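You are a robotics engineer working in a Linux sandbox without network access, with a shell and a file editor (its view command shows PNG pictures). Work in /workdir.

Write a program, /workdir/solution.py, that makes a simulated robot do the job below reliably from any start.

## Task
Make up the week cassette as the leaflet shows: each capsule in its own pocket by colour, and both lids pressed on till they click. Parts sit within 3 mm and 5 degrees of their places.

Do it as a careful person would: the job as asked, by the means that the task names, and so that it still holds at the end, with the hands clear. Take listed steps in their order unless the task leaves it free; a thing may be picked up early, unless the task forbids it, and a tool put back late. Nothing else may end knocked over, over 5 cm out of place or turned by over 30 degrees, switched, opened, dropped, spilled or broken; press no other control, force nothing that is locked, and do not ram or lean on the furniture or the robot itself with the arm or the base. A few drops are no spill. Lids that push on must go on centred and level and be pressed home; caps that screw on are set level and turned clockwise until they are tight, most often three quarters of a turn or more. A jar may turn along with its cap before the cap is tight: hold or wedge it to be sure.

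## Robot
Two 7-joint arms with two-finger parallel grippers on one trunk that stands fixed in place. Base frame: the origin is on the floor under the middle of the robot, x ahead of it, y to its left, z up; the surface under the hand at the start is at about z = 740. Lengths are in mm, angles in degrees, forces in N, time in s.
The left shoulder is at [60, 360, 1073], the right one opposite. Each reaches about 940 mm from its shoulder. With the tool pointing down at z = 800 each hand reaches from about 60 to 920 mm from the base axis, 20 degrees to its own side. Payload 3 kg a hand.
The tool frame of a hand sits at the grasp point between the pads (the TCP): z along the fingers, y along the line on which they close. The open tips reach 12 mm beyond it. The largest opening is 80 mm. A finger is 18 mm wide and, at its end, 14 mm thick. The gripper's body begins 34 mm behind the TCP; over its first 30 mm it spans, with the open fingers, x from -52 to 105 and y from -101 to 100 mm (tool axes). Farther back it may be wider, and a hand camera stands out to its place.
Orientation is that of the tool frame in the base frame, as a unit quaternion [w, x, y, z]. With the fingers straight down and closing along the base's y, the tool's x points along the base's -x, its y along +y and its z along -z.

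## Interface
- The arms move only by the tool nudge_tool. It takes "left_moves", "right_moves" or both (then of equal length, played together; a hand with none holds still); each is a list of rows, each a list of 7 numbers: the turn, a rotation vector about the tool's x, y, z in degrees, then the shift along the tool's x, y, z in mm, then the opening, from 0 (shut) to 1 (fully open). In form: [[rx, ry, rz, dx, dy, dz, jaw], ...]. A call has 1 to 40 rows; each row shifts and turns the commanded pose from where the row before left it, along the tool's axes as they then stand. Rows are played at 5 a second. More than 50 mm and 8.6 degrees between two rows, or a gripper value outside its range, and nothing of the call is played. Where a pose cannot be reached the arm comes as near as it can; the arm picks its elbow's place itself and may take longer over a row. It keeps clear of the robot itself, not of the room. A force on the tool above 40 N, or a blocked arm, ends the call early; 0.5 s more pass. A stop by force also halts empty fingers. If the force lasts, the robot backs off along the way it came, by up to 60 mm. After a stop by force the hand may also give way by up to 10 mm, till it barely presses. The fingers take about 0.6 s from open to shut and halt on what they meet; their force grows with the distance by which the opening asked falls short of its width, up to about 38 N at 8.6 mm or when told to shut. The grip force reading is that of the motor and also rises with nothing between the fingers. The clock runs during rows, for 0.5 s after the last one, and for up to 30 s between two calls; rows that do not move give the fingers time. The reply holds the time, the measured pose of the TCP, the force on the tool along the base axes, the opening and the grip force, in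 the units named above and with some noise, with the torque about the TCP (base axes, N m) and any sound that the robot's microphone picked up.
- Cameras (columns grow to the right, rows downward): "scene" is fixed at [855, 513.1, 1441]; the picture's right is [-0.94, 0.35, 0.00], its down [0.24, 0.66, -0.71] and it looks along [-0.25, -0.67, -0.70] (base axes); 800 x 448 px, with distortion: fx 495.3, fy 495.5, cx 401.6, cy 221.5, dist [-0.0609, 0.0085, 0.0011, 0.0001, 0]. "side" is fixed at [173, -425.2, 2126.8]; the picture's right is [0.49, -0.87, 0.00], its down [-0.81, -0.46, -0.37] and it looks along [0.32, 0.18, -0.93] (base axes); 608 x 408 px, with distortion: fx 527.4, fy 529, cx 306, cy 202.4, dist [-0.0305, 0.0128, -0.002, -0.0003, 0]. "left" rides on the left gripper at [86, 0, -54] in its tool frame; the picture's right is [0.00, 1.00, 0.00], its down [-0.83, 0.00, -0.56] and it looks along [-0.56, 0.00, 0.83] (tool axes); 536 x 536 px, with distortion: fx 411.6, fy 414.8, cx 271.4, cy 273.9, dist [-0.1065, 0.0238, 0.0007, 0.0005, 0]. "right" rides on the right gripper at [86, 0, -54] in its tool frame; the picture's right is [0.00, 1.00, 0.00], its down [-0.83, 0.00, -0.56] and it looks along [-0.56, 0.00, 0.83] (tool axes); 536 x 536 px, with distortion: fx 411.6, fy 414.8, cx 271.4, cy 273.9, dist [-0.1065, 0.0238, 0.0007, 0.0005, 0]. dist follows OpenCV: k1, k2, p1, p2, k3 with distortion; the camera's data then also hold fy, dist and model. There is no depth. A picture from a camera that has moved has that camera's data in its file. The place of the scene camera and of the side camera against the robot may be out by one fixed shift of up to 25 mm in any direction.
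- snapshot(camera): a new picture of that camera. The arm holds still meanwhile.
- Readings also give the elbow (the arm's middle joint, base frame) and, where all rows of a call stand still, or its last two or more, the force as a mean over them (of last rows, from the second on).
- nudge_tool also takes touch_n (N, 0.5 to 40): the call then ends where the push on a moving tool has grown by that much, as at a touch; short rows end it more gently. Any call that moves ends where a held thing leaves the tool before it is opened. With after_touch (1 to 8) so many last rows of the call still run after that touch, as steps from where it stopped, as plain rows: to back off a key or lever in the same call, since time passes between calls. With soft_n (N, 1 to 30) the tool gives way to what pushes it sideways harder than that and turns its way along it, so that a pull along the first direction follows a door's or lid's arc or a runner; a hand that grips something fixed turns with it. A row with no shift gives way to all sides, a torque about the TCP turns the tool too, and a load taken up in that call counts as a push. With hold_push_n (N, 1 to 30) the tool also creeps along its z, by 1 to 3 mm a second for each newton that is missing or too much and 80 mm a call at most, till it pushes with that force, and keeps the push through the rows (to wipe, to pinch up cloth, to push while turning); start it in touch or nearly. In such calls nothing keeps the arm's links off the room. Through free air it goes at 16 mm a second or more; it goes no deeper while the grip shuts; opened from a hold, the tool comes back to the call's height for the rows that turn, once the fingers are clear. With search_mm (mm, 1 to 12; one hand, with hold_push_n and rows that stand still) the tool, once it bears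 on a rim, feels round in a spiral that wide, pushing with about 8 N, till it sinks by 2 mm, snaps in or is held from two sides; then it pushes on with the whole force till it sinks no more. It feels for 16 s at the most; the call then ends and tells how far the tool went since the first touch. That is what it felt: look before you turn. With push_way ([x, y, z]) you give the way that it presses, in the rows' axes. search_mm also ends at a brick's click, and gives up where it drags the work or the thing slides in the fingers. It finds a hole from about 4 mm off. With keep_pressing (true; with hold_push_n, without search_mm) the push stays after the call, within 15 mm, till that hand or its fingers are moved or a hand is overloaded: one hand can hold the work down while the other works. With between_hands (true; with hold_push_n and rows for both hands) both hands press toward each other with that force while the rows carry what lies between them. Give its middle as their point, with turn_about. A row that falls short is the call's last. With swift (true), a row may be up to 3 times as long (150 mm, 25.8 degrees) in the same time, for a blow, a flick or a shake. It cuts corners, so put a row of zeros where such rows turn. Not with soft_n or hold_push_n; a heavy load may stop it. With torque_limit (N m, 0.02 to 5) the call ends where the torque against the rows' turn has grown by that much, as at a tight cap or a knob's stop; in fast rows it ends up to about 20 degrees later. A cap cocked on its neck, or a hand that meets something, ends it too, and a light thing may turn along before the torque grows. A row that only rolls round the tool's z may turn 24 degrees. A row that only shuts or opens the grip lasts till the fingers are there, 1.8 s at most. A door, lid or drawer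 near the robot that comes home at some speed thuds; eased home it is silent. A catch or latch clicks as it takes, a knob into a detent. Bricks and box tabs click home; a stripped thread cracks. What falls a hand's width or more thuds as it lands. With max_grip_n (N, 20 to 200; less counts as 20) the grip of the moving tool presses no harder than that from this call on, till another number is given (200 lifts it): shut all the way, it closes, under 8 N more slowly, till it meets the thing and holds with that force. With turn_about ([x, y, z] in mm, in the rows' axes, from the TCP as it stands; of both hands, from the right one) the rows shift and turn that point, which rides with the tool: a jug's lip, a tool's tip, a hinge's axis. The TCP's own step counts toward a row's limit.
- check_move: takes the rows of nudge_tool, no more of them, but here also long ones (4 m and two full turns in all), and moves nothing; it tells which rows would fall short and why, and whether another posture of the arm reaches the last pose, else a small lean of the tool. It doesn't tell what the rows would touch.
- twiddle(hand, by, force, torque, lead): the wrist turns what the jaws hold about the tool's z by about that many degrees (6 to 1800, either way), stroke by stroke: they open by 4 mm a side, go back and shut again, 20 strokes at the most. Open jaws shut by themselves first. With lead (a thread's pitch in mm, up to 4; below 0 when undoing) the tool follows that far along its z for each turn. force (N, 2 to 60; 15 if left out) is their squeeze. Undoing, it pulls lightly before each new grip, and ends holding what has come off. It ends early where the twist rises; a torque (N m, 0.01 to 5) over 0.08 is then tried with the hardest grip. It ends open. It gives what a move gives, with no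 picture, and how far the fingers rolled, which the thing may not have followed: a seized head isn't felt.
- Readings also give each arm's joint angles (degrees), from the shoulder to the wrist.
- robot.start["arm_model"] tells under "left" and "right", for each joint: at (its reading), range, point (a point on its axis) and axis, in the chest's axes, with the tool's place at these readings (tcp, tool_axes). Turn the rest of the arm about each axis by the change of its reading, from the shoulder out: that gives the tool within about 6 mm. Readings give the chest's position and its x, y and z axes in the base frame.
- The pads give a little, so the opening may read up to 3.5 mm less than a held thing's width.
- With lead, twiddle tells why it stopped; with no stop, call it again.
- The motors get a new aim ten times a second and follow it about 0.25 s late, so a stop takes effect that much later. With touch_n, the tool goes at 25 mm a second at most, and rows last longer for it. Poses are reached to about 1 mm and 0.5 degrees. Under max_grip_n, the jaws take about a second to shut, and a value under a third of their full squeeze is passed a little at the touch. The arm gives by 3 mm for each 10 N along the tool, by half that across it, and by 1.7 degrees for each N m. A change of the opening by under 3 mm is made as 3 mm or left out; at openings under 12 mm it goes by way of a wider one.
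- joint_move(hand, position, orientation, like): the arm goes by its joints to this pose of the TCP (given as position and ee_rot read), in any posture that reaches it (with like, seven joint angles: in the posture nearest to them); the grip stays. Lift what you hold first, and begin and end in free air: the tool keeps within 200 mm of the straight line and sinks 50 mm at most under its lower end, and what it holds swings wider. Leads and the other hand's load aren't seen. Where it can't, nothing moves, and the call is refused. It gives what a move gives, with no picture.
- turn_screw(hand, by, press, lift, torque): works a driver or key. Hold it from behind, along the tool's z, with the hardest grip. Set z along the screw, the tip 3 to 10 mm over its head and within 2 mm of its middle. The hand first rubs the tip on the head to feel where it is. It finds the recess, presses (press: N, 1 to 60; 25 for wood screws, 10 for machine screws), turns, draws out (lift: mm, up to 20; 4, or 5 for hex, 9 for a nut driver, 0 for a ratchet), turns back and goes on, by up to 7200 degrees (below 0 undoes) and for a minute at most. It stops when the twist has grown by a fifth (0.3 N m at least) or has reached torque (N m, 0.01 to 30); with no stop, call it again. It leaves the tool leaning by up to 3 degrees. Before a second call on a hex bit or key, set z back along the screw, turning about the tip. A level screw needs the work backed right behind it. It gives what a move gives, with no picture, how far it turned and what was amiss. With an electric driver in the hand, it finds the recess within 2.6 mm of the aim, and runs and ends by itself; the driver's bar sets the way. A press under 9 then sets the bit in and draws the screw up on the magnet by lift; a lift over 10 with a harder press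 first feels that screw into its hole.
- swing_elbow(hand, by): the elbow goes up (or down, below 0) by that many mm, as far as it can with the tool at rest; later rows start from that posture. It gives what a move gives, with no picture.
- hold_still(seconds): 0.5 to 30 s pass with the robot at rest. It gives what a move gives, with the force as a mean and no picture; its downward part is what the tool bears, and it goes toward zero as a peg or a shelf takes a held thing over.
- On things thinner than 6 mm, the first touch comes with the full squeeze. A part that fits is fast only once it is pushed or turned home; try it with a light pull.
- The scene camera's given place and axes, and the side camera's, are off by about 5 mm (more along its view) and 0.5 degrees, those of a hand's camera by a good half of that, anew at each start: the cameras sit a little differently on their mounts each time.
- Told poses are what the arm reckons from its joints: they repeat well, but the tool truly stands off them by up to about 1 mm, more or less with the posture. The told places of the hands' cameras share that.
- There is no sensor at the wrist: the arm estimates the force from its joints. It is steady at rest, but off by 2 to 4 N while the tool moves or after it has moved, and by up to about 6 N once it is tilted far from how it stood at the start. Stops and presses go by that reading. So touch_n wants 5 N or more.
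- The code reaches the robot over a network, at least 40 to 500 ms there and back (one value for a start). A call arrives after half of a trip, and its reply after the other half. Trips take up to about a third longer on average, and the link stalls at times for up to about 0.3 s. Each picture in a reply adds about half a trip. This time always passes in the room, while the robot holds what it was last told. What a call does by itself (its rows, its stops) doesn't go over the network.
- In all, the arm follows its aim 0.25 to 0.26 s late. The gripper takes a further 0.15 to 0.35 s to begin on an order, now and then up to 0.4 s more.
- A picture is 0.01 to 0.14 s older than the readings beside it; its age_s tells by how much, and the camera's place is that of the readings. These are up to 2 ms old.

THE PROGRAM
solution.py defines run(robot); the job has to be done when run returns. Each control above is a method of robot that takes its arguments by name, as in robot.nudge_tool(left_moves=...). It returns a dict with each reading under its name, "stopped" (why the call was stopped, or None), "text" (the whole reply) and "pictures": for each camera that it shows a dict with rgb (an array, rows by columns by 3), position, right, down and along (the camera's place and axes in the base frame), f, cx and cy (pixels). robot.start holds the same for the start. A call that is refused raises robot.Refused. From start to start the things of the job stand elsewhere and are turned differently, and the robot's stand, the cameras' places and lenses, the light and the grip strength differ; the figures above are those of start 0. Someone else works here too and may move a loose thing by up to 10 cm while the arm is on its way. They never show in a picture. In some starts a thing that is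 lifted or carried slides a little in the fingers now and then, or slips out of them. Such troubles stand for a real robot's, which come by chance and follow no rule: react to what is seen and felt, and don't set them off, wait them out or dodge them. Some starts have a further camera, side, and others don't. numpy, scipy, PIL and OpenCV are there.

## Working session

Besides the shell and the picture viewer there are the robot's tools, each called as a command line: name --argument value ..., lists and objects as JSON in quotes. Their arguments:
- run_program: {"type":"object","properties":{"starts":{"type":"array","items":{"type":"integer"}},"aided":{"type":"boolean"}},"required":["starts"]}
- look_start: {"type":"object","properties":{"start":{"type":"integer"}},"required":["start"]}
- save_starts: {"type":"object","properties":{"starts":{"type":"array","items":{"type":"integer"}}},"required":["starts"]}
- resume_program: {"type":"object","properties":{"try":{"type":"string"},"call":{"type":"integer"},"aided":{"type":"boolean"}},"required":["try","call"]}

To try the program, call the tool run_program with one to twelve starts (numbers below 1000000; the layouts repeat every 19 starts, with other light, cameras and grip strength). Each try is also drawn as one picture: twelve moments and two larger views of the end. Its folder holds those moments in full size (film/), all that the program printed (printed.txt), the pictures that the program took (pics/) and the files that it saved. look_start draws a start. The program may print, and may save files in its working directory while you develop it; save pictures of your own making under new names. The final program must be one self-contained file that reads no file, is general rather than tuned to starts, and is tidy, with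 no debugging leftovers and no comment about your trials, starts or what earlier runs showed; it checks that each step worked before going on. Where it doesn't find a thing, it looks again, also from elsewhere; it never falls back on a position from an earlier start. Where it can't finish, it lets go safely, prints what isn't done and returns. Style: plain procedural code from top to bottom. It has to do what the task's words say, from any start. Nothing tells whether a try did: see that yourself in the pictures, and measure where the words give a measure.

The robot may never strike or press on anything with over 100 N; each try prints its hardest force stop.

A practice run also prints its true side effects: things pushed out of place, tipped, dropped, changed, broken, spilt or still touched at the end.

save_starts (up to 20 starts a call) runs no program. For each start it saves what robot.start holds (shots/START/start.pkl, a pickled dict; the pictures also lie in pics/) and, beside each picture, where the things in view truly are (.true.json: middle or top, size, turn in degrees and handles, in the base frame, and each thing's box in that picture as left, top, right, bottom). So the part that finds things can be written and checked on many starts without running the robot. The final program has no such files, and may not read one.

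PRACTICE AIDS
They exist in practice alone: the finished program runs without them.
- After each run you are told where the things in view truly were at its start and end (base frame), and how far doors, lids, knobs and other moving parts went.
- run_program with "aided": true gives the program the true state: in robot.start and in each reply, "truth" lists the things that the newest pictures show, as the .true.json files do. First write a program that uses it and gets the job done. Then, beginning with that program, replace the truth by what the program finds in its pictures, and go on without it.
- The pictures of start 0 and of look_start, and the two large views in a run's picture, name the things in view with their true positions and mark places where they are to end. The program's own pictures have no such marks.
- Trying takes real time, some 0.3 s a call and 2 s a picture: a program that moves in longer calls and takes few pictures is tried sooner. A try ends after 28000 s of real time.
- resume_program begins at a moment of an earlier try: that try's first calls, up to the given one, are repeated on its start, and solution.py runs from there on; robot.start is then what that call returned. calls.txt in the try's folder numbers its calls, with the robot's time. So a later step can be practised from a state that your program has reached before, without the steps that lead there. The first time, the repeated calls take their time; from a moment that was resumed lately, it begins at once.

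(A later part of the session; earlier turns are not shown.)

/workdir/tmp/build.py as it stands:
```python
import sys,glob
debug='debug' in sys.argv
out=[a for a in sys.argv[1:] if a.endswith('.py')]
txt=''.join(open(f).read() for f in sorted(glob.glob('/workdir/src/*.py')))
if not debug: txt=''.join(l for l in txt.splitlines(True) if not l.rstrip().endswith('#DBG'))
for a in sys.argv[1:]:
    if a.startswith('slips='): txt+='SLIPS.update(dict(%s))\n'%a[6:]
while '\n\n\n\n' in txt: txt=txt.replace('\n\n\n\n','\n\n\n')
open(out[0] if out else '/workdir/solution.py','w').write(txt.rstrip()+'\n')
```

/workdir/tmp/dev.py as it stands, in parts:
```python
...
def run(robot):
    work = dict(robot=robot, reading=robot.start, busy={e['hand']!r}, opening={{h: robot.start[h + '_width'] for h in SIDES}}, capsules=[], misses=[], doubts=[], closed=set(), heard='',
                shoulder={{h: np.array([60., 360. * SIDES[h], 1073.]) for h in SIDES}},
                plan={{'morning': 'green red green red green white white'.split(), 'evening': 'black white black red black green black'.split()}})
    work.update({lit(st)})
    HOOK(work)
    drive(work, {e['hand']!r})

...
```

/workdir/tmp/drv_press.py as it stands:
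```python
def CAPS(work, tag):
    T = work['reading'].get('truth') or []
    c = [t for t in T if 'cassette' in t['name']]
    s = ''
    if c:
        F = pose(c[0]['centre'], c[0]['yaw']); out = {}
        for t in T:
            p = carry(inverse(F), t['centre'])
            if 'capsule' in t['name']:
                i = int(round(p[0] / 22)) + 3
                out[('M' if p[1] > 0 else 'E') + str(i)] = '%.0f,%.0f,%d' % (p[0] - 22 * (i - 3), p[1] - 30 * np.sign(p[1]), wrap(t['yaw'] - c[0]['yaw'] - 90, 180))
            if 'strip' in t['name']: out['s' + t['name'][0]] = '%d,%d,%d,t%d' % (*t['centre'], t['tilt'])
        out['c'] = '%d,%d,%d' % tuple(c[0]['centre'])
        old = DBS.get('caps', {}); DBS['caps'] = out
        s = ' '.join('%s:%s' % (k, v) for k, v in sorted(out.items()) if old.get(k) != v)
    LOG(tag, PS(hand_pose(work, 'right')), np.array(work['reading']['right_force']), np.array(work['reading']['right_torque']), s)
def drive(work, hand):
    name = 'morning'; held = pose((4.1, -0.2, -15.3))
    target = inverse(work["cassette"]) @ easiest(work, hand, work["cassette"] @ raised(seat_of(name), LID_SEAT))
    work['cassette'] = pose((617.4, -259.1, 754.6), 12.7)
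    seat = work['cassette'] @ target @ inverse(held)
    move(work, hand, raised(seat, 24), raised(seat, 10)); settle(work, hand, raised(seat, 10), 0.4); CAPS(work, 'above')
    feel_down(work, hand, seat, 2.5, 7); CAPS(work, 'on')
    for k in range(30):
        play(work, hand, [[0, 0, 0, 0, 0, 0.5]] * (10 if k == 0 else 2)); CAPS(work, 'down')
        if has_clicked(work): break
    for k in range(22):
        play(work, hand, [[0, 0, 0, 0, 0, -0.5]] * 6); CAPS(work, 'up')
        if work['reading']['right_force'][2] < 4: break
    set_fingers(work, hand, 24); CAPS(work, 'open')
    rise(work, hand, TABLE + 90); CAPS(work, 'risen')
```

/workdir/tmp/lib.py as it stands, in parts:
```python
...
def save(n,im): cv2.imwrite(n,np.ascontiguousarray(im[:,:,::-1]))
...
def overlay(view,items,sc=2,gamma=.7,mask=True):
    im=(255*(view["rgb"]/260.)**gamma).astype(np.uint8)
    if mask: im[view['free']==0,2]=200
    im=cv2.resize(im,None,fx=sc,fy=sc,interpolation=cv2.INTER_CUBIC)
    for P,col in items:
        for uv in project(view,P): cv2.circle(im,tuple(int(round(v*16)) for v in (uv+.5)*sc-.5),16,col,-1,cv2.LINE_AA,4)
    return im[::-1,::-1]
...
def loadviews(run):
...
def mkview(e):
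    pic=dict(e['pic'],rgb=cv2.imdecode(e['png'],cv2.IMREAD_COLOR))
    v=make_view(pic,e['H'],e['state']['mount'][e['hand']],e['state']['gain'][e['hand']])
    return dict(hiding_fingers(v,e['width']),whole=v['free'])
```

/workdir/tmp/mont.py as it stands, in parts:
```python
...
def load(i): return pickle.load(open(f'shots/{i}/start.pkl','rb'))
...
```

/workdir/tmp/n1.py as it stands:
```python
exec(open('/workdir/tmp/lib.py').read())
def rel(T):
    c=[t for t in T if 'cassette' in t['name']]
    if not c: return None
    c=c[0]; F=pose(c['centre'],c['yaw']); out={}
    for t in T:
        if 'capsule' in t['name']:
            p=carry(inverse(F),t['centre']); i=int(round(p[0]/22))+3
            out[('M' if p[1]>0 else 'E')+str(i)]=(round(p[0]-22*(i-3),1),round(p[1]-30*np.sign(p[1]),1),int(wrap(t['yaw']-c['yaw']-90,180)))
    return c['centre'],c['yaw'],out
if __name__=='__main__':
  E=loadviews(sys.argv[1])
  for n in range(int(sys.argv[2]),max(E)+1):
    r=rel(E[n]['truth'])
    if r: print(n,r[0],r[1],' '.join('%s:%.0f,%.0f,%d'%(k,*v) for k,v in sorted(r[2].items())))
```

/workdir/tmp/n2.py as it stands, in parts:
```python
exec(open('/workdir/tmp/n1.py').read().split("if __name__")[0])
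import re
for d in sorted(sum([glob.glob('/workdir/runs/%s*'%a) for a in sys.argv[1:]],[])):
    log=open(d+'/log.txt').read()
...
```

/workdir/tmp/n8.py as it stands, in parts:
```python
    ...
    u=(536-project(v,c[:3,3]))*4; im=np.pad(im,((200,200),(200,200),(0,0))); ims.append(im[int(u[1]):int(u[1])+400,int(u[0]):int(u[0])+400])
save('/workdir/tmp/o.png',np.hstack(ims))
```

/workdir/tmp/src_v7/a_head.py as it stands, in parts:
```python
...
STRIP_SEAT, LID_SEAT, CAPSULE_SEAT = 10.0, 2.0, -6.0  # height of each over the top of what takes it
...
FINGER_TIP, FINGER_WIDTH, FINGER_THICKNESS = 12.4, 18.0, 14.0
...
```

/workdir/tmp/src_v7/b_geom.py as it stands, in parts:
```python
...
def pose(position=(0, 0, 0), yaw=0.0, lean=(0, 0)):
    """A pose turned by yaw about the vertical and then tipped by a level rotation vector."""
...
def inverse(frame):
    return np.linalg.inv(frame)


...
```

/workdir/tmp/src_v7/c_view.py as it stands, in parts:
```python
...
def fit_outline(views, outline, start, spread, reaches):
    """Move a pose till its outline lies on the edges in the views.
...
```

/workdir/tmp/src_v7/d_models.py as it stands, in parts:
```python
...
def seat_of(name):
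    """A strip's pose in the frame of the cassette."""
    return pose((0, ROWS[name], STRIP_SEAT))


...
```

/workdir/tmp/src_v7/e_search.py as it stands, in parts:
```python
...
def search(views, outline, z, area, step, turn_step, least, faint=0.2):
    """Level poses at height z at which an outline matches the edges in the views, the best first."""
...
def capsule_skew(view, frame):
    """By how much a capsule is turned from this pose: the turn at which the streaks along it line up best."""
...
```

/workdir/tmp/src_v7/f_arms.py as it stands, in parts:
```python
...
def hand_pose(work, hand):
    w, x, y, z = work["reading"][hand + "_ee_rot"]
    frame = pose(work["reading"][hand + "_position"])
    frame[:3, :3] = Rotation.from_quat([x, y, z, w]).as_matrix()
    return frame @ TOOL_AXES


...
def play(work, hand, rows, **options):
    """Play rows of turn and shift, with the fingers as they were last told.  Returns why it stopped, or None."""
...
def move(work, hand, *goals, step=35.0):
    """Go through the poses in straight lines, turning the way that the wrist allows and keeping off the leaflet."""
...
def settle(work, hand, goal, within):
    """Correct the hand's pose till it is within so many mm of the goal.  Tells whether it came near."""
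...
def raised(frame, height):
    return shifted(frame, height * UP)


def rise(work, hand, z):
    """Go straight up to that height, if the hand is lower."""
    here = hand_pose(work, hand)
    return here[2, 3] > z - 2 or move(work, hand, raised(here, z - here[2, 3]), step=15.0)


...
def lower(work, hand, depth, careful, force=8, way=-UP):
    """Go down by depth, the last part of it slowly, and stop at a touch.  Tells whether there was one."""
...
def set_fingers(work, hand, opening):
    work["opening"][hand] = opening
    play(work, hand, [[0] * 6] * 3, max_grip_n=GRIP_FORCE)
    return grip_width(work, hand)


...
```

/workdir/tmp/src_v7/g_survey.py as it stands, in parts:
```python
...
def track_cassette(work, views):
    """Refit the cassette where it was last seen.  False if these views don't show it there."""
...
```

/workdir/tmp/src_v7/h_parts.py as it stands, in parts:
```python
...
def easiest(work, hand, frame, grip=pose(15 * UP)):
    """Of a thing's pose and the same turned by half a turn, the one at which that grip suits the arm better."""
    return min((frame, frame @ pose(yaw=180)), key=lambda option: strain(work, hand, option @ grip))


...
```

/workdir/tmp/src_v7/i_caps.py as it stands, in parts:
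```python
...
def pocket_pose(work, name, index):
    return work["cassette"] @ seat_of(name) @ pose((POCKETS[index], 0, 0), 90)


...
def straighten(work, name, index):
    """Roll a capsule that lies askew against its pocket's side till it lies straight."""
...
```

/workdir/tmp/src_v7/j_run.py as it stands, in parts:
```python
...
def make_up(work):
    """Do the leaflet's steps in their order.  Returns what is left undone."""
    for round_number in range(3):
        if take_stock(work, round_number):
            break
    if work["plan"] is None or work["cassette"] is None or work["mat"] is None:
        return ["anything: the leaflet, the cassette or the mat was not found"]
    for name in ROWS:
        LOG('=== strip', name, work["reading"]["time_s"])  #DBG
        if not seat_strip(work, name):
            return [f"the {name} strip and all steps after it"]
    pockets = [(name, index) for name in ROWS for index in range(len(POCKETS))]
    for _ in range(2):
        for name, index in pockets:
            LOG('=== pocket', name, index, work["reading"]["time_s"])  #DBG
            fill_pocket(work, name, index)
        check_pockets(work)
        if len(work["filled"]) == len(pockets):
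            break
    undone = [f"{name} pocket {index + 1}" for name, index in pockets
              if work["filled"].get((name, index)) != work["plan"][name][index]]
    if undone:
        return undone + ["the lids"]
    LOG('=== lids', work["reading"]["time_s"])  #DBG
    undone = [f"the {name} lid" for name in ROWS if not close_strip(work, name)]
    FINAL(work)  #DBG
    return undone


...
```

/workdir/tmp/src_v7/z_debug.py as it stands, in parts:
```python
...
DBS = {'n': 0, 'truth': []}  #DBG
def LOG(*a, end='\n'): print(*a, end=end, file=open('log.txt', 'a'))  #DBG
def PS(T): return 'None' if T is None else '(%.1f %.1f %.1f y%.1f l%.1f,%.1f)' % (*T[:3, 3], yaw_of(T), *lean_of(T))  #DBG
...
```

```bash
cd /workdir; python3 - <<'EOF'
s=open('tmp/drv_press.py').read()
head=s[:s.index('def drive')]
open('tmp/drv_caps.py','w').write(head)
open('tmp/drv_scan.py','w').write(head+'''
def drive(work, hand):
    name = 'morning'; held = pose((1.0, -0.2, -15.0))
    target = inverse(work["cassette"]) @ easiest(work, hand, work["cassette"] @ raised(seat_of(name), LID_SEAT))
    work['cassette'] = pose((617.4, -259.1, 754.6), 12.7)
    seat0 = work['cassette'] @ target @ inverse(held)
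    move(work, hand, raised(seat0, 24)); CAPS(work, 'start')
    for x, y in [(x, 0) for x in (0, 1, 2, 3, 4, 0, -1, -2, -3, -4, 0)] + [(0, y) for y in (.7, 1.4, 2.1, 2.8, -.7, -1.4, -2.1, -2.8)]:
        seat = seat0 @ pose((x, y, 0))
        rise(work, hand, seat[2, 3] + 12); move(work, hand, raised(seat, 10)); settle(work, hand, raised(seat, 10), 0.4)
        lower(work, hand, 13, 15, 7); CAPS(work, 'at %s %s ' % (x, y) + PS(inverse(seat0) @ hand_pose(work, hand)))
''')
EOF
python3 tmp/dev.py 024_start50 96 tmp/drv_scan.py
```

```text
resume 024_start50 call 428 hand right
```

resume_program --try "024_start50" --call 428 --aided true

```text
start 50: the program ran to its end; ended at 839 s after 117 calls; force stops 0; side effects: week lid morning is still touched; picture: runs/027_start50/film.png
truly, at the start (base frame, mm): week cassette middle [621.0, -258.0, 747.0], turned 14.0 degrees; morning strip middle [568.0, -591.0, 753.0], turned -85.0 degrees; moringa capsule middle [589.0, 35.0, 749.0], turned -91.0 degrees; beetroot capsule middle [695.0, 50.0, 749.0], turned 7.0 degrees; moringa capsule middle [430.0, -50.0, 745.0], turned 39.0 degrees; beetroot capsule middle [701.0, -29.0, 749.0], turned 100.0 degrees; moringa capsule middle [481.0, -76.0, 745.0], turned -134.0 degrees; calcium capsule middle [766.0, 65.0, 749.0], turned 129.0 degrees; calcium capsule middle [766.0, -27.0, 749.0], turned 167.0 degrees; evening strip middle [636.0, -584.0, 753.0], turned -85.0 degrees; black seed capsule middle [668.0, 140.0, 749.0], turned -55.0 degrees; calcium capsule middle [725.0, 141.0, 749.0], turned -105.0 degrees; black seed capsule middle [617.0, 48.0, 749.0], turned 92.0 degrees; beetroot capsule middle [695.0, 100.0, 749.0], turned -7.0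 degrees; black seed capsule middle [641.0, 12.0, 749.0], turned -167.0 degrees; moringa capsule middle [552.0, 95.0, 749.0], turned -38.0 degrees
truly, at the end (base frame, mm): week cassette middle [615.0, -258.0, 747.0], turned 13.0 degrees; morning strip middle [605.0, -229.0, 755.0], turned 13.0 degrees; moringa capsule middle [664.0, -276.0, 758.0], turned -77.0 degrees; beetroot capsule middle [610.0, -228.0, 758.0], turned 102.0 degrees; moringa capsule middle [587.0, -233.0, 758.0], turned 102.0 degrees; beetroot capsule middle [566.0, -236.0, 758.0], turned 97.0 degrees; moringa capsule middle [545.0, -242.0, 758.0], turned -79.0 degrees; calcium capsule middle [674.0, -212.0, 758.0], turned 103.0 degrees; calcium capsule middle [651.0, -217.0, 758.0], turned -76.0 degrees; evening strip middle [618.0, -288.0, 755.0], turned 13.0 degrees; black seed capsule middle [686.0, -272.0, 758.0], turned -76.0 degrees; calcium capsule middle [579.0, -297.0, 758.0], turned -77.0 degrees; black seed capsule middle [644.0, -283.0, 758.0], turned 103.0 degrees; beetroot capsule middle [622.0, -289.0, 758.0], turned 103.0 degrees; black seed capsule middle [601.0, -291.0, 758.0], turned -78.0 degrees; moringa capsule middle [631.0, -223.0, 758.0], turned -77.0 degrees
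```

```bash
cd /workdir; grep "^at" runs/027_start50/log.txt | sed -E 's/\([0-9.]+ -[0-9.]+ [0-9.]+ y[^)]*\)//; s/\[[^]]*\] \[[^]]*\]//' | cut -c1-200
```

```text
at 0 0 (0.5 0.2 0.3 y0.2 l-0.2,0.1)   M5:-0,-1,0
at 1 0 (0.4 0.5 0.2 y0.0 l-0.2,0.1)   M5:-1,0,0 M6:-1,-1,0
at 2 0 (1.8 0.7 0.8 y0.0 l-0.1,-0.2)   M0:0,1,0 M1:1,-0,0 M2:0,-0,1 M4:0,-0,0 M5:-0,-0,0 M6:-1,-1,-1 sm:608,-230,755,t0
at 3 0 (3.6 0.8 0.9 y-0.2 l-0.2,0.0)   E1:-0,-0,1 E2:-1,1,0 E3:-1,-2,1 E4:-1,-0,1 E5:-1,2,0 E6:-0,2,2 M0:1,-1,-1 M1:-1,-0,0 M2:-0,-1,0 M4:-0,1,-2 M5:0,-1,0 M6:1,-0,0 c:619,-258,747 se:621,-288,755,t0 
at 4 0 (3.1 0.1 0.8 y0.2 l0.1,-0.4)   M1:-1,-0,1 M2:-1,-2,1 M3:-0,2,1 M4:-0,0,-1 M5:-0,-2,0 M6:0,-1,0 sm:609,-230,755,t0
at 0 0 (-0.3 -0.6 0.5 y0.2 l0.1,0.5)   E1:1,-1,1 E2:1,1,0 E3:-0,-2,1 E4:1,-1,0 E5:1,1,0 E6:1,0,2 M0:-0,-2,3 M1:-1,-1,-4 M2:-0,-2,-4 M3:-0,-0,4 M4:0,1,-2 M5:-2,-3,0 M6:0,-0,0 c:617,-258,747 se:620,-289
at -1 0 (-0.7 0.3 0.6 y-0.1 l0.0,0.2)   M0:-1,-2,2 M1:-0,-0,-4 M2:-0,-1,-4 M3:-1,0,4 M4:-0,1,-3 M5:-1,-1,0 M6:1,1,0 sm:606,-230,755,t0
at -2 0 (-1.2 -0.4 0.7 y-0.1 l0.0,0.0)   E1:1,-0,1 E3:1,-1,1 E4:1,0,0 E5:1,2,0 E6:0,1,1 M0:-0,-1,2 M1:1,-0,-5 M2:1,-2,-2 M3:-0,-0,1 M4:-1,-1,0 M5:-1,-2,0 M6:-1,-1,-2 c:616,-259,747 se:619,-289,755,t0 
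at -3 0 (-2.6 0.6 0.5 y0.0 l0.1,0.1)   E1:1,-0,0 E4:2,-0,0 E6:1,1,1 M0:-0,-1,0 M1:-0,-0,-4 M2:-0,-1,0 M3:-0,-0,0 M4:0,-1,0 M5:-0,-1,0 M6:0,-1,0 c:615,-259,747 se:618,-289,755,t0 sm:604,-231,755,t0
at -4 0 (-3.7 -0.3 0.6 y-0.1 l0.0,0.1)   E1:1,-1,1 E2:2,1,0 E3:1,-2,0 E5:1,1,0 M0:-0,-2,0 M1:0,-1,-3 M2:1,-2,0 M4:-0,-2,0 M6:0,-0,0 c:614,-259,747 se:617,-289,755,t0 sm:603,-231,755,t0
at 0 0  (610.4 -230.1 783.8 y12.7 l-0.0,0.2)  M1:-1,-1,-3 M4:0,-1,0 M5:-1,-1,0
at 0 0.7 (0.7 0.8 2.0 y0.0 l0.0,0.1)   M0:-0,-1,0 M1:1,-0,-3 M5:-1,0,0 M6:1,1,1 sm:603,-230,755,t0
at 0 1.4 (-0.2 0.5 2.2 y0.0 l-0.0,-0.2)   E1:-1,-1,0 E2:-0,1,0 E3:-1,-2,0 E4:-0,-1,0 E5:-2,1,0 E6:-1,-0,1 M0:1,0,-2 M1:-0,1,-7 M2:-1,-0,-1 M3:1,-2,-1 M4:-1,-0,0 M5:-0,-0,1 M6:1,-0,0 c:616,-258,747 se:
at 0 2.1 (-0.0 1.6 0.7 y-0.1 l-0.1,0.1)   M0:0,1,-2 M1:0,2,-6 M3:1,-0,-1 M4:1,-0,0 M5:0,1,1 M6:2,1,0 sm:606,-229,755,t0
at 0 2.8 (-0.1 2.0 0.4 y-0.1 l0.5,-0.3)   E1:0,0,0 E2:1,1,-1 E3:-0,-2,0 E4:1,-1,0 E5:-0,1,0 E6:0,0,1 M0:1,0,-2 M1:1,1,-6 M2:1,-1,-1 M3:2,-1,-1 M4:0,-0,0 M5:1,1,1 c:615,-258,747 se:618,-288,755,t0 sm:6
at 0 -0.7 (-0.1 -0.8 5.0 y-0.1 l0.2,-0.3)   M0:1,1,-2 M2:0,1,-1 M3:2,0,-1 M4:1,1,0 M5:0,2,1 M6:2,2,0
at 0 -1.4  (610.4 -230.8 786.4 y12.6 l-0.2,-0.1)  M1:1,2,-6
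at 0 -2.1  (610.3 -232.0 785.9 y12.6 l0.3,-0.2)  
at 0 -2.8  (610.7 -232.3 786.1 y12.6 l0.3,-0.2)  
```

```bash
cd /workdir; python3 - <<'EOF'
head=open('tmp/drv_caps.py').read()
open('tmp/drv_scan.py','w').write(head+'''
def drive(work, hand):
    name = 'morning'; held = pose((1.0, -0.2, -15.0))
    target = inverse(work["cassette"]) @ easiest(work, hand, work["cassette"] @ raised(seat_of(name), LID_SEAT))
    work['cassette'] = pose((617.4, -259.1, 754.6), 12.7)
    seat0 = work['cassette'] @ target @ inverse(held)
    move(work, hand, raised(seat0, 24)); CAPS(work, 'start')
    X = 0
    for x, y, h in [(0, 0, 5), (1.5, 0, 5), (-1.5, 0, 5), (2.2, 0, 5), (-2.2, 0, 5), (0, 1.3, 5), (0, -1.3, 5), (1.5, 1, 3), (-1.5, -1, 3), (1.5, -1, 5), (-1.5, 1, 5), (3, 0, 5)]:
        seat = seat0 @ pose((X + x, y, 0))
        rise(work, hand, seat[2, 3] + 12); move(work, hand, raised(seat, 10)); settle(work, hand, raised(seat, 10), 0.4)
        lower(work, hand, hand_pose(work, hand)[2, 3] - seat[2, 3] - h, 15, 7); CAPS(work, '@at %s %s %s ' % (x, y, h) + PS(inverse(seat0) @ hand_pose(work, hand)))
        set_fingers(work, hand, 20); CAPS(work, '@   open')
        lower(work, hand, h + 6, 15, 7); CAPS(work, '@   touch %.1f' % (hand_pose(work, hand)[2, 3] - 766.6 - FINGER_TIP))
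        here = seat0 @ pose((X + x, 0, 0)); move(work, hand, here); settle(work, hand, here, .4); X = (inverse(seat0) @ hand_pose(work, hand))[0, 3]
        set_fingers(work, hand, 0); CAPS(work, '@   regrip')
''')
EOF
python3 tmp/dev.py 024_start50 96 tmp/drv_scan.py
```

```text
resume 024_start50 call 428 hand right
```

resume_program --try "024_start50" --call 428 --aided true

```text
start 50: the program ran to its end; ended at 899 s after 170 calls; force stops 0; side effects: week lid morning is still touched; picture: runs/028_start50/film.png
truly, at the start (base frame, mm): week cassette middle [621.0, -258.0, 747.0], turned 14.0 degrees; morning strip middle [568.0, -591.0, 753.0], turned -85.0 degrees; moringa capsule middle [589.0, 35.0, 749.0], turned -91.0 degrees; beetroot capsule middle [695.0, 50.0, 749.0], turned 7.0 degrees; moringa capsule middle [430.0, -50.0, 745.0], turned 39.0 degrees; beetroot capsule middle [701.0, -29.0, 749.0], turned 100.0 degrees; moringa capsule middle [481.0, -76.0, 745.0], turned -134.0 degrees; calcium capsule middle [766.0, 65.0, 749.0], turned 129.0 degrees; calcium capsule middle [766.0, -27.0, 749.0], turned 167.0 degrees; evening strip middle [636.0, -584.0, 753.0], turned -85.0 degrees; black seed capsule middle [668.0, 140.0, 749.0], turned -55.0 degrees; calcium capsule middle [725.0, 141.0, 749.0], turned -105.0 degrees; black seed capsule middle [617.0, 48.0, 749.0], turned 92.0 degrees; beetroot capsule middle [695.0, 100.0, 749.0], turned -7.0 degrees; black seed capsule middle [641.0, 12.0, 749.0], turned -167.0 degrees; moringa capsule middle [552.0, 95.0, 749.0], turned -38.0 degrees
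truly, at the end (base frame, mm): week cassette middle [617.0, -259.0, 747.0], turned 13.0 degrees; morning strip middle [607.0, -231.0, 755.0], turned 13.0 degrees; moringa capsule middle [667.0, -276.0, 758.0], turned -77.0 degrees; beetroot capsule middle [610.0, -229.0, 758.0], turned 100.0 degrees; moringa capsule middle [590.0, -235.0, 758.0], turned 101.0 degrees; beetroot capsule middle [567.0, -240.0, 758.0], turned 102.0 degrees; moringa capsule middle [546.0, -244.0, 758.0], turned -78.0 degrees; calcium capsule middle [675.0, -215.0, 758.0], turned 101.0 degrees; calcium capsule middle [653.0, -220.0, 758.0], turned -76.0 degrees; evening strip middle [620.0, -289.0, 755.0], turned 13.0 degrees; black seed capsule middle [689.0, -272.0, 758.0], turned -76.0 degrees; calcium capsule middle [581.0, -298.0, 758.0], turned -76.0 degrees; black seed capsule middle [645.0, -283.0, 758.0], turned 103.0 degrees; beetroot capsule middle [624.0, -289.0, 758.0], turned 104.0 degrees; black seed capsule middle [603.0, -291.0, 758.0], turned -77.0 degrees; moringa capsule middle [632.0, -227.0, 758.0], turned -77.0 degrees
```

```bash
cd /workdir; grep "^@" runs/028_start50/log.txt | sed -E 's/\([0-9.]+ -[0-9.]+ [0-9.]+ y[^)]*\)//; s/\[[^]]*\] \[[^]]*\]//' | cut -c1-170
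```

```text
@at 0 0 5 (-0.3 -0.1 5.3 y0.2 l-0.2,0.1)   
@   open   
@   touch 0.6   
@   regrip   
@at 1.5 0 5 (1.9 0.5 4.8 y-0.3 l-0.0,-0.1)   M1:-1,-1,0 M3:-2,2,0 M6:-1,-1,0
@   open   M0:0,1,0 M1:-0,1,2 M2:0,-0,1 M3:-1,1,-2 M4:0,-0,0 M5:-0,-1,1
@   touch 0.5   M6:0,-1,0
@   regrip   M0:-0,-0,1 M1:1,1,1 M3:-1,0,-2 sm:607,-231,755,t0
@at -1.5 0 5 (-0.6 0.4 4.6 y-0.3 l0.2,0.1)   M0:-0,-0,0 M6:-1,-1,0
@   open   M0:-0,-0,1
@   touch 0.6   M0:-0,-0,0 M3:-1,1,-2 M6:0,-1,0
@   regrip   M0:0,1,1 M5:-0,-0,2 M6:-0,2,0 sm:607,-230,755,t0
@at 2.2 0 5 (2.2 0.8 6.0 y0.2 l0.4,0.1)   
@   open   
@   touch 2.5   
@   regrip   M0:0,1,-1 M2:0,1,2 M5:-1,2,1 M6:-0,2,4
@at -2.2 0 5 (-0.9 -0.6 4.5 y0.2 l-0.1,-0.1)   M3:-1,0,-2
@   open   M1:1,-0,1 M2:0,1,1 M3:-0,-0,2 M5:0,1,1
@   touch 0.5   M5:0,2,1
@   regrip   M0:-0,-0,-1 M5:0,1,1 M6:0,-1,2 sm:608,-231,755,t0
@at 0 1.3 5 (-1.0 1.3 5.4 y0.2 l-0.1,0.0)   
@   open   M0:-0,-0,0 M6:0,-1,3
@   touch 0.9   M2:1,0,1
@   regrip   M6:0,-1,2
@at 0 -1.3 5 (-0.8 -1.4 4.9 y0.4 l0.4,0.2)   
@   open   M0:-0,-0,-1 sm:608,-230,755,t0
@   touch 0.6   
@   regrip   M0:0,1,-1 M1:1,1,1 M2:0,1,1 M5:0,2,1 M6:0,-0,2 sm:608,-229,755,t0
@at 1.5 1 3 (1.2 0.7 2.9 y0.3 l-0.0,-0.1)   M2:1,0,1
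@   open   M0:-2,0,0 M1:-0,-0,-4 M2:0,-0,2 M3:-1,1,7 M4:-2,-1,0 M5:0,2,-3 M6:0,-0,-4 sm:607,-230,755,t0
@   touch 0.7   M0:-1,-0,0 M1:1,-0,-4 M3:-0,1,7
@   regrip   M1:-0,-0,-4 M3:-0,1,6 M5:0,1,-2
@at -1.5 -1 3  (610.9 -231.0 785.2 y12.4 l0.0,-0.3)  M0:-1,-0,-1 M2:-1,-1,2 M3:-0,1,5 M4:0,-0,0 M5:0,1,-3 M6:-1,-1,-3 sm:607,-231,755,t0
@   open   M0:0,1,-1 M1:1,-0,-2 M2:0,-0,0 M3:-0,1,4 M5:0,1,-2 M6:1,-0,-2 sm:608,-230,755,t0
@   touch 0.8   
@   regrip   M3:1,1,4 M4:0,-0,-1 M6:1,-1,-2 sm:608,-231,755,t0
@at 1.5 -1 5  (612.5 -230.5 787.1 y12.9 l-0.0,0.1)  
@   open   E3:0,-1,0 M0:-2,0,0 M1:-2,-1,0 M3:-0,1,3 M5:0,1,-1 M6:-1,-2,6 sm:607,-231,755,t0
@   touch 0.5   M0:-1,-0,0 M6:-0,-2,6
@   regrip   M0:-2,1,0 M1:-1,-0,0 M2:0,1,0 M4:0,1,-1 M5:0,2,-1 M6:-1,-1,6 sm:607,-230,755,t0
@at -1.5 1 5 (1.3 1.0 4.5 y0.2 l-0.0,-0.1)   M4:0,-0,0
@   open   E1:-0,-1,1 E2:1,1,0 E3:-0,-2,1 E4:-0,-1,0 E5:-0,1,0 E6:0,0,2 M0:-0,-0,0 M1:-1,-1,0 M2:-0,-1,0 M3:-0,1,-2 M4:-0,-2,2 M5:-0,-0,3 M6:1,1,0 c:617,-258,747
@   touch 0.6   
@   regrip   M3:-0,-0,-2
@at 3 0 5 (5.0 0.1 4.8 y0.0 l0.0,0.0)   
@   open   
@   touch 2.6   
@   regrip   E1:0,0,1 E2:1,2,0 E3:0,-1,1 E4:-0,0,0 E5:1,2,0 E6:1,1,1 M0:0,1,-1 M1:-0,-0,-1 M2:1,-1,-2 M3:-0,1,-3 M4:-0,-2,0 M5:-0,-0,1 M6:0,-0,-2 c:617,-259,747 se:620,-2
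```

```bash
cd /workdir; cat > tmp/n5.py <<'EOF'
exec(open('/workdir/tmp/n1.py').read().split("if __name__")[0])
import re
rows=[]
for d in sorted(sum([glob.glob('/workdir/runs/%s*'%a) for a in sys.argv[1:]],[])):
    log=open(d+'/log.txt').read()
    if '=== lids' not in log: continue
    log=log[log.index('=== lids'):]; E=loadviews(os.path.basename(d))
    for m in re.finditer(r'\ngrasp \(([^\n]*)\n((?:   #\d+ held [^\n]*\n){3})(cassette[^\n]*\nstrip under.*?)#(\d+)',log,re.S):
        hs=re.findall(r'#(\d+) held \((\S+) (\S+) (\S+) [^)]*\) (\S+) \((\S+) (\S+) (\S+) [^)]*\) (\S+)',m.group(2))
        H=np.array(hs,float); a=int(H[-1,0]); b=int(m.group(4)); body=m.group(3)
        last=H[-1]; used=last[5:8] if last[8]>max(0.6,last[4]+np.clip(0.6*(1-last[4]),.07,.15)) else last[1:4]
        L=np.array(re.search(r'lowered \((\S+) (\S+) (\S+)',body).groups(),float)
        hand=E[a]['H']; 
        def strips(n):
            return [np.array(t['centre']) for t in E[n]['truth'] if 'strip' in t['name'] or 'cassette' in t['name']]
        sa,sb=strips(a),strips(b)
        if len(sa)!=3 or len(sb)!=3: continue
        k=np.argmin([np.linalg.norm(s[:2]-hand[:2,3])+100*(s[2]<750) for s in sa])
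        dv=hand[:3,:3].T@(sb[k]-sa[k])
        print(os.path.basename(d)[1:].replace('start',''),'pre %.1f'%H[0,1],'fits',H[:,5],'z',H[:,7],'used %.1f'%used[0],'L',L,'pred(pre) %.1f pred(fit) %.1f'%(H[0,1]-used[0]+L[0],H[:,5].mean()-used[0]+L[0]),'moved',dv[:2].round(1))
        rows.append([H[0,1]-used[0]+L[0],*(H[:,5]-used[0]+L[0]),L[0],dv[0],L[1],dv[1]])
R=np.array(rows); print(np.corrcoef(R.T).round(2)); print(R.mean(0),R.std(0))
EOF
python3 tmp/n5.py 023 024 2>&1 | cut -c1-200
```

```text
23_38 pre 5.2 fits [4.9 4.9 4.8] z [-15.3 -14.8 -16. ] used 5.2 L [ 0.5 -0.3  0.4] pred(pre) 0.5 pred(fit) 0.2 moved [-0.8 -0.6]
23_38 pre 5.2 fits [3.1 3.2 3.2] z [-13.6 -13.6 -14.6] used 5.2 L [0.9 0.2 0. ] pred(pre) 0.9 pred(fit) -1.1 moved [-1.2  1.6]
23_39 pre 2.2 fits [0.8 1.1 0.8] z [-15.  -15.5 -15.6] used 0.8 L [-0.9  0.4  0.1] pred(pre) 0.5 pred(fit) -0.8 moved [0. 0.]
23_39 pre 1.6 fits [0.5 0.8 0.8] z [-15.1 -15.2 -15.4] used 1.6 L [-0.4 -0.5  3.7] pred(pre) -0.4 pred(fit) -1.3 moved [-1.9 -0.7]
23_40 pre 0.4 fits [0.3 0.4 0.6] z [-15.4 -15.5 -15.5] used 0.4 L [ 0.1 -0.4  0.3] pred(pre) 0.1 pred(fit) 0.1 moved [-0.4 -0.9]
23_40 pre 0.1 fits [-1.9 -1.9 -1.6] z [-13.5 -14.1 -13.9] used 0.1 L [-0.3  0.3  1.7] pred(pre) -0.3 pred(fit) -2.2 moved [ 0.5 -1.3]
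23_41 pre 0.4 fits [-0.  -0.1 -0.4] z [-14.1 -13.7 -13.4] used 0.4 L [-0.3 -0.1 -0.1] pred(pre) -0.3 pred(fit) -0.9 moved [-2.  -0.3]
23_41 pre 0.6 fits [-0.1 -0.7 -1. ] z [-13.9 -18.7 -18.7] used -0.7 L [0.1 0.4 2.1] pred(pre) 1.4 pred(fit) 0.2 moved [ 0.2 -1. ]
23_42 pre 0.1 fits [-0.4 -0.2 -0.7] z [-15.6 -16.6 -15.3] used 0.1 L [0.2 0.2 0.6] pred(pre) 0.2 pred(fit) -0.3 moved [-1.  -0.3]
23_42 pre 0.1 fits [-0.2 -0.4 -0.7] z [-14.6 -13.8 -13.7] used 0.1 L [0.9 0.  6.6] pred(pre) 0.9 pred(fit) 0.4 moved [-0.6 -1.3]
23_43 pre -0.2 fits [-0.8 -0.5 -0.9] z [-15.5 -15.9 -15.7] used -0.2 L [-0.   0.1  1. ] pred(pre) 0.0 pred(fit) -0.5 moved [-1.  1.]
23_43 pre -0.2 fits [-1.  -0.6 -0.7] z [-15.2 -15.4 -15.3] used -0.2 L [1.2 0.2 0.5] pred(pre) 1.2 pred(fit) 0.6 moved [-1.  0.]
23_44 pre -0.0 fits [ 0.6 -0.2 -0.2] z [-14.9 -14.1 -14.6] used -0.0 L [-0.  -0.2  1.3] pred(pre) 0.0 pred(fit) 0.1 moved [0. 0.]
23_44 pre -0.1 fits [-1.2 -1.2 -3.7] z [-13.2 -13.5 -13.3] used -1.2 L [0.7 0.  0.1] pred(pre) 1.8 pred(fit) -0.1 moved [-2.2  2.2]
23_45 pre 0.7 fits [0.8 0.  0.8] z [-15.  -15.2 -15.9] used 0.7 L [-0.4  0.6  0.2] pred(pre) -0.4 pred(fit) -0.6 moved [-0.6 -1.3]
23_45 pre 0.3 fits [ 0.3 -0.3 -0.3] z [-15.2 -15.7 -14.9] used 0.3 L [0.7 0.6 0.9] pred(pre) 0.7 pred(fit) 0.3 moved [0. 0.]
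23_46 pre -0.6 fits [0.4 0.  0.5] z [-16.4 -16.5 -16.7] used 0.5 L [ 0.6  0.3 -0.2] pred(pre) -0.5 pred(fit) 0.4 moved [-1.1  0.9]
23_46 pre -0.2 fits [ 0.6 -0.1  0.6] z [-15.7 -15.6 -15.7] used -0.2 L [0.1 0.4 1.1] pred(pre) 0.1 pred(fit) 0.7 moved [ 0.1 -1. ]
23_47 pre 0.0 fits [ 0.  -0.6 -0. ] z [-15.  -14.2 -14.6] used 0.0 L [ 0.5 -0.6  0.7] pred(pre) 0.5 pred(fit) 0.3 moved [ 0. -1.]
23_47 pre 0.1 fits [-0.9 -1.3 -0.8] z [-14.4 -15.8 -14.5] used 0.1 L [0.5 0.3 0. ] pred(pre) 0.5 pred(fit) -0.6 moved [-1. -0.]
23_48 pre 6.4 fits [6.4 6.  6.4] z [-15.2 -16.2 -15.9] used 6.4 L [ 0.8 -0.4  1. ] pred(pre) 0.8 pred(fit) 0.7 moved [0. 0.]
23_48 pre 5.7 fits [5.5 5.5 5.3] z [-15.3 -16.5 -17. ] used 5.7 L [0.4 0.1 0.8] pred(pre) 0.4 pred(fit) 0.1 moved [-0.  1.]
23_49 pre -0.3 fits [-1.5 -1.3 -1.6] z [-15.1 -13.7 -15. ] used -0.3 L [ 0.5 -0.3  0.8] pred(pre) 0.5 pred(fit) -0.7 moved [-1.  -0.2]
23_49 pre -0.1 fits [-0.8 -0.6 -0.8] z [-15.4 -16.3 -15.5] used -0.1 L [-0.3 -0.1  0.9] pred(pre) -0.3 pred(fit) -0.9 moved [-1.2  0.8]
24_50 pre 0.7 fits [4.1 1.8 5.1] z [-15.3 -15.  -16.3] used 4.1 L [1.1 0.2 1.8] pred(pre) -2.3 pred(fit) 0.7 moved [-3.1 -0.3]
24_50 pre 2.4 fits [ 0.2  0.2 -1. ] z [-14.1 -14.  -14.1] used -1.0 L [0.3 0.1 0.9] pred(pre) 3.7 pred(fit) 1.1 moved [0. 0.]
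24_51 pre 6.1 fits [6.  5.7 5.8] z [-15.3 -16.1 -17. ] used 6.1 L [-0.2 -0.2  0.6] pred(pre) -0.2 pred(fit) -0.5 moved [0. 0.]
24_51 pre 6.5 fits [5.3 5.5 5.5] z [-14.  -14.3 -15.2] used 6.5 L [ 0.6 -0.2 -0.3] pred(pre) 0.6 pred(fit) -0.5 moved [-0.5  0.9]
24_52 pre -0.3 fits [-1.2 -1.4 -3.4] z [-15.1 -15.6 -15.1] used -0.3 L [ 0.2 -0.8  0.7] pred(pre) 0.2 pred(fit) -1.5 moved [0. 0.]
24_52 pre 0.7 fits [1.3 0.8 0.8] z [-16.  -15.9 -16.5] used 0.7 L [-0.2 -0.   1.6] pred(pre) -0.2 pred(fit) 0.1 moved [0.8 0.5]
24_53 pre 5.5 fits [5.  4.8 5.4] z [-14.4 -15.5 -15.4] used 5.5 L [ 0.3 -0.4  0.8] pred(pre) 0.3 pred(fit) -0.1 moved [-0.5  0.8]
24_53 pre 4.7 fits [4.2 4.4 4.6] z [-14.3 -16.4 -18.9] used 4.7 L [ 0.1 -0.4  0.2] pred(pre) 0.1 pred(fit) -0.2 moved [-0.8 -0.5]
24_54 pre 2.8 fits [1.9 1.9 1.9] z [-15.8 -16.5 -16.9] used 1.9 L [-0.4 -0.   3.3] pred(pre) 0.5 pred(fit) -0.4 moved [ 1.1 -0.9]
24_54 pre 3.4 fits [3.7 3.4 3.7] z [-15.4 -16.8 -16.6] used 3.4 L [ 0.6 -0.1  0.6] pred(pre) 0.6 pred(fit) 0.8 moved [-1.  -0.1]
24_54 pre 3.7 fits [5.4 4.8 5.4] z [-15.6 -14.5 -15.3] used 3.7 L [-0.5 -0.1  1.7] pred(pre) -0.5 pred(fit) 1.0 moved [1.  0.1]
24_55 pre 1.5 fits [2.7 2.6 2.1] z [-15.1 -15.7 -13.8] used 1.5 L [0.2 0.1 1.1] pred(pre) 0.2 pred(fit) 1.2 moved [0. 0.]
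24_55 pre 1.3 fits [2.4 2.3 2.3] z [-15.9 -16.2 -16.1] used 1.3 L [-0.1 -0.2  0.5] pred(pre) -0.1 pred(fit) 0.9 moved [0. 0.]
24_56 pre 2.1 fits [1.6 1.9 2. ] z [-14.9 -15.4 -15.9] used 2.1 L [ 0.5 -0.5  1.4] pred(pre) 0.5 pred(fit) 0.2 moved [0. 0.]
24_56 pre 2.5 fits [1.9 2.2 2.2] z [-16.4 -16.6 -16.5] used 2.5 L [0.5 0.6 1.6] pred(pre) 0.5 pred(fit) 0.1 moved [-1.4  0.3]
24_58 pre 1.3 fits [2.2 1.3 1.7] z [-15.1 -15.4 -16.2] used 2.2 L [-0.6  0.3  1. ] pred(pre) -1.5 pred(fit) -1.1 moved [-0.5 -1.3]
24_58 pre 1.6 fits [2.4 1.9 1.7] z [-14.8 -15.  -15.9] used 2.4 L [0.2 0.  0.3] pred(pre) -0.6 pred(fit) -0.2 moved [-0.9 -0.4]
[[ 1.    0.24  0.57 -0.08  0.3   0.21 -0.01  0.23]
 [ 0.24  1.    0.81  0.74  0.37  0.12  0.07  0.06]
 [ 0.57  0.81  1.    0.55  0.34  0.2  -0.06  0.23]
 [-0.08  0.74  0.55  1.    0.35  0.04  0.11 -0.1 ]
 [ 0.3   0.37  0.34  0.35  1.   -0.39 -0.03  0.3 ]
 [ 0.21  0.12  0.2   0.04 -0.39  1.   -0.06 -0.25]
 [-0.01  0.07 -0.06  0.11 -0.03 -0.06  1.   -0.03]
 [ 0.23  0.06  0.23 -0.1   0.3  -0.25 -0.03  1.  ]]
[ 0.26  0.03 -0.18 -0.17  0.21 -0.54 -0.01 -0.08] [0.89 0.82 0.76 0.92 0.48 0.85 0.34 0.79]
```

```bash
cd /workdir
cat > tmp/n6.py <<'EOF'
exec(open('/workdir/tmp/n1.py').read().split("if __name__")[0])
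D=[]
for d in sorted(sum([glob.glob('/workdir/runs/%s*'%a) for a in sys.argv[1:]],[])):
    E=loadviews(os.path.basename(d)); N=max(E)
    for n,name in ((N-1,'morning'),(N,'evening')):
        e=E[n]; r=rel(e['truth']); v=mkview(e); work=dict(e['state'])
        ok=track_cassette(work,[v])
        D.append(dict(run=os.path.basename(d),n=n,name=name,view=v,cassette=work['cassette'],truth=r[2],ok=ok))
pickle.dump(D,open('/workdir/tmp/lidviews.pkl','wb'))
print(len(D),sum(x['ok'] for x in D))
EOF
cd tmp; python3 n6.py 023 024 2>&1 | tail -3; tail -42 log.txt | cut -c1-110 | awk '{print $8,$9,$11}' | tr '\n' ';'; rm log.txt
cat > n7.py <<'EOF'
exec(open('/workdir/tmp/lib.py').read())
D=pickle.load(open('/workdir/tmp/lidviews.pkl','rb')); R=[]
PLAN={'morning': 'green red green red green white white'.split(), 'evening': 'black white black red black green black'.split()}
for x in D:
    work=dict(cassette=x['cassette'])
    for i in range(7):
        k=x['name'][0].upper()+str(i)
        if k not in x['truth']: continue
        pocket=pocket_pose(work,x['name'],i)
        frame,_,_=fit_outline([x['view']],capsule_outline,raised(pocket,CAPSULE_SEAT),(2,1,0.1,0.01,0.01,0.01),(3,1.5,1))
        R.append((i,capsule_skew(x['view'],frame),x['truth'][k][2],['green','red','white','black'].index(PLAN[x['name']][i])))
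R=np.array(R); e=R[:,1]-R[:,2]
for i in range(7): m=R[:,0]==i; print(i,m.sum(),e[m].mean().round(2),e[m].std().round(2),np.abs(e[m]).max())
for c in range(4): m=R[:,3]==c; print('col',c,m.sum(),e[m].mean().round(2),e[m].std().round(2),np.abs(e[m]).max())
print(R[np.abs(R[:,2])>=4])
x=D[-16]; im=[overlay(D[k]['view'],[],1,mask=False) for k in (24,25,30)]; save('/workdir/tmp/o.png',np.hstack(im))
EOF
python3 n7.py
```

```text
/workdir/src/e_search.py:107: RuntimeWarning: invalid value encountered in subtract
  steps += list((rim - wall)[is_free(view, pixels[0]) & is_free(view, pixels[1])])
40 40
0.99 pol first;0.84 pol first;0.98 pol first;0.87 pol first;0.88 pol first;0.99 pol first;0.87 pol first;1.0 pol first;0.97 pol first;0.89 pol first;0.87 pol first;1.0 pol first;0.99 pol first;0.87 pol first;0.99 pol first;0.88 pol first;0.97 pol first;0.89 pol first;0.9 pol first;0.97 pol first;0.99 pol first;0.85 pol first;0.88 pol first;0.98 pol first;0.87 pol first;0.99 pol first;0.84 pol first;1.0 pol first;1.0 pol first;0.87 pol first;0.86 pol first;0.99 pol first;0.98 pol first;0.87 pol first;0.99 pol first;0.87 pol first;0.99 pol first;0.88 pol first;1.0 pol first;0.86 pol first;0 28 0.12 1.11 4.0
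1 40 -0.25 1.15 4.5
2 38 0.45 7.15 16.0
3 40 0.54 1.33 5.5
4 39 -0.18 5.81 14.0
5 40 0.24 0.97 2.5
6 35 0.16 1.3 4.5
col 0 80 -0.16 4.4 14.0
col 1 60 0.33 1.22 5.5
col 2 60 0.13 1.24 4.5
col 3 60 0.41 5.46 16.0
[[ 1.   1.5  6.   2. ]
 [ 4.   0.  -7.   3. ]
 [ 1.   2.5  4.   1. ]
 [ 6.  -1.5 -6.   2. ]
 [ 3.   4.   4.   1. ]
 [ 6.   1.   5.   3. ]
 [ 1.   1.5  4.   2. ]]
```

View /workdir/tmp/o.png

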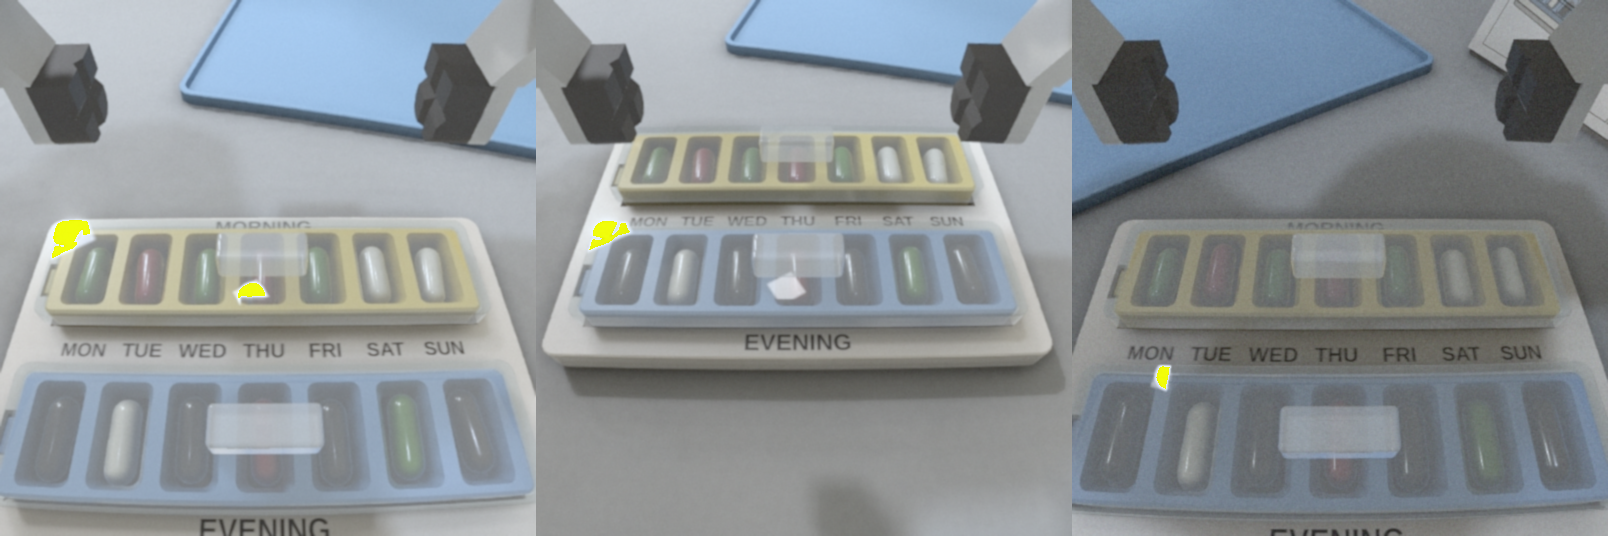

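```bash
cd /workdir; python3 - <<'EOF'
head=open('tmp/drv_caps.py').read()
head=head.replace("        s = ' '.join(", "        ang = lambda v: int(v.split(',')[2])\n        d = [ang(v) - ang(old[k]) for k, v in out.items() if k[0] in 'ME' and k in old]\n        if DBS.get('short'): return LOG(tag, 'f', np.round(work['reading']['right_force']).astype(int), 'c', out['c'][:8], 'sm', out['sm'][:8], 'dang', [a for a in d if abs(a) > 1], 'max', max(abs(ang(v)) for k, v in out.items() if k[0] in 'ME'))\n        s = ' '.join(")
open('tmp/drv_caps.py','w').write(head)
open('tmp/drv_scan.py','w').write(head+'''
def drive(work, hand):
    name = 'morning'; held = pose((1.0, -0.2, -15.0)); DBS['short'] = 1
    target = inverse(work["cassette"]) @ easiest(work, hand, work["cassette"] @ raised(seat_of(name), LID_SEAT))
    work['cassette'] = pose((617.4, -259.1, 754.6), 12.7)
    seat0 = work['cassette'] @ target @ inverse(held)
    move(work, hand, raised(seat0, 24)); CAPS(work, 'start')
    P = np.zeros(2)
    for x, y, step in [(0, 0, .4), (2, 0, .4), (-2, 0, .4), (0, 1.7, .4), (0, -1.7, .4), (2, 1, .4), (-2, -1, .4), (-2, 1, .4), (2, -1, .4), (2, 0, 1.3), (-2, 0, 1.3), (0, 1.7, 1.3), (0, -1.7, 1.3), (2, 1, 1.3), (-2, -1, 1.3), (-2, 1, 1.3), (2, -1, 1.3)]:
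        seat = seat0 @ pose((P[0] + x, P[1] + y, 0))
        move(work, hand, raised(seat, 8)); settle(work, hand, raised(seat, 8), 0.4)
        play(work, hand, [[0, 0, 0, 0, 0, step]] * int(12 / step), touch_n=7)
        e = (inverse(seat0) @ hand_pose(work, hand))[:3, 3]
        CAPS(work, '@%s %s %s got %s' % (x, y, step, (e - (*P, 0)).round(1)))
        if e[2] < 1.3: P = e[:2]
        play(work, hand, [[0, 0, 0, 0, 0, -0.5]] * 16); CAPS(work, '@      up')
''')
EOF
python3 tmp/dev.py 024_start50 96 tmp/drv_scan.py
```

```text
resume 024_start50 call 428 hand right
```

resume_program --try "024_start50" --call 428 --aided true

```text
start 50: the program ran to its end; ended at 910 s after 113 calls; force stops 0; side effects: week lid morning is still touched; picture: runs/029_start50/film.png
truly, at the start (base frame, mm): week cassette middle [621.0, -258.0, 747.0], turned 14.0 degrees; morning strip middle [568.0, -591.0, 753.0], turned -85.0 degrees; moringa capsule middle [589.0, 35.0, 749.0], turned -91.0 degrees; beetroot capsule middle [695.0, 50.0, 749.0], turned 7.0 degrees; moringa capsule middle [430.0, -50.0, 745.0], turned 39.0 degrees; beetroot capsule middle [701.0, -29.0, 749.0], turned 100.0 degrees; moringa capsule middle [481.0, -76.0, 745.0], turned -134.0 degrees; calcium capsule middle [766.0, 65.0, 749.0], turned 129.0 degrees; calcium capsule middle [766.0, -27.0, 749.0], turned 167.0 degrees; evening strip middle [636.0, -584.0, 753.0], turned -85.0 degrees; black seed capsule middle [668.0, 140.0, 749.0], turned -55.0 degrees; calcium capsule middle [725.0, 141.0, 749.0], turned -105.0 degrees; black seed capsule middle [617.0, 48.0, 749.0], turned 92.0 degrees; beetroot capsule middle [695.0, 100.0, 749.0], turned -7.0 degrees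; black seed capsule middle [641.0, 12.0, 749.0], turned -167.0 degrees; moringa capsule middle [552.0, 95.0, 749.0], turned -38.0 degrees
truly, at the end (base frame, mm): week cassette middle [617.0, -258.0, 747.0], turned 13.0 degrees; morning strip middle [607.0, -230.0, 755.0], turned 13.0 degrees; moringa capsule middle [666.0, -276.0, 758.0], turned -77.0 degrees; beetroot capsule middle [611.0, -228.0, 758.0], turned 103.0 degrees; moringa capsule middle [590.0, -235.0, 758.0], turned 103.0 degrees; beetroot capsule middle [569.0, -239.0, 758.0], turned 103.0 degrees; moringa capsule middle [547.0, -245.0, 758.0], turned -77.0 degrees; calcium capsule middle [675.0, -214.0, 758.0], turned 103.0 degrees; calcium capsule middle [654.0, -221.0, 758.0], turned -77.0 degrees; evening strip middle [619.0, -288.0, 755.0], turned 13.0 degrees; black seed capsule middle [688.0, -272.0, 758.0], turned -75.0 degrees; calcium capsule middle [581.0, -298.0, 758.0], turned -76.0 degrees; black seed capsule middle [645.0, -283.0, 758.0], turned 103.0 degrees; beetroot capsule middle [624.0, -289.0, 758.0], turned 104.0 degrees; black seed capsule middle [602.0, -291.0, 758.0], turned -77.0 degrees; moringa capsule middle [632.0, -226.0, 758.0], turned -77.0 degrees
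```

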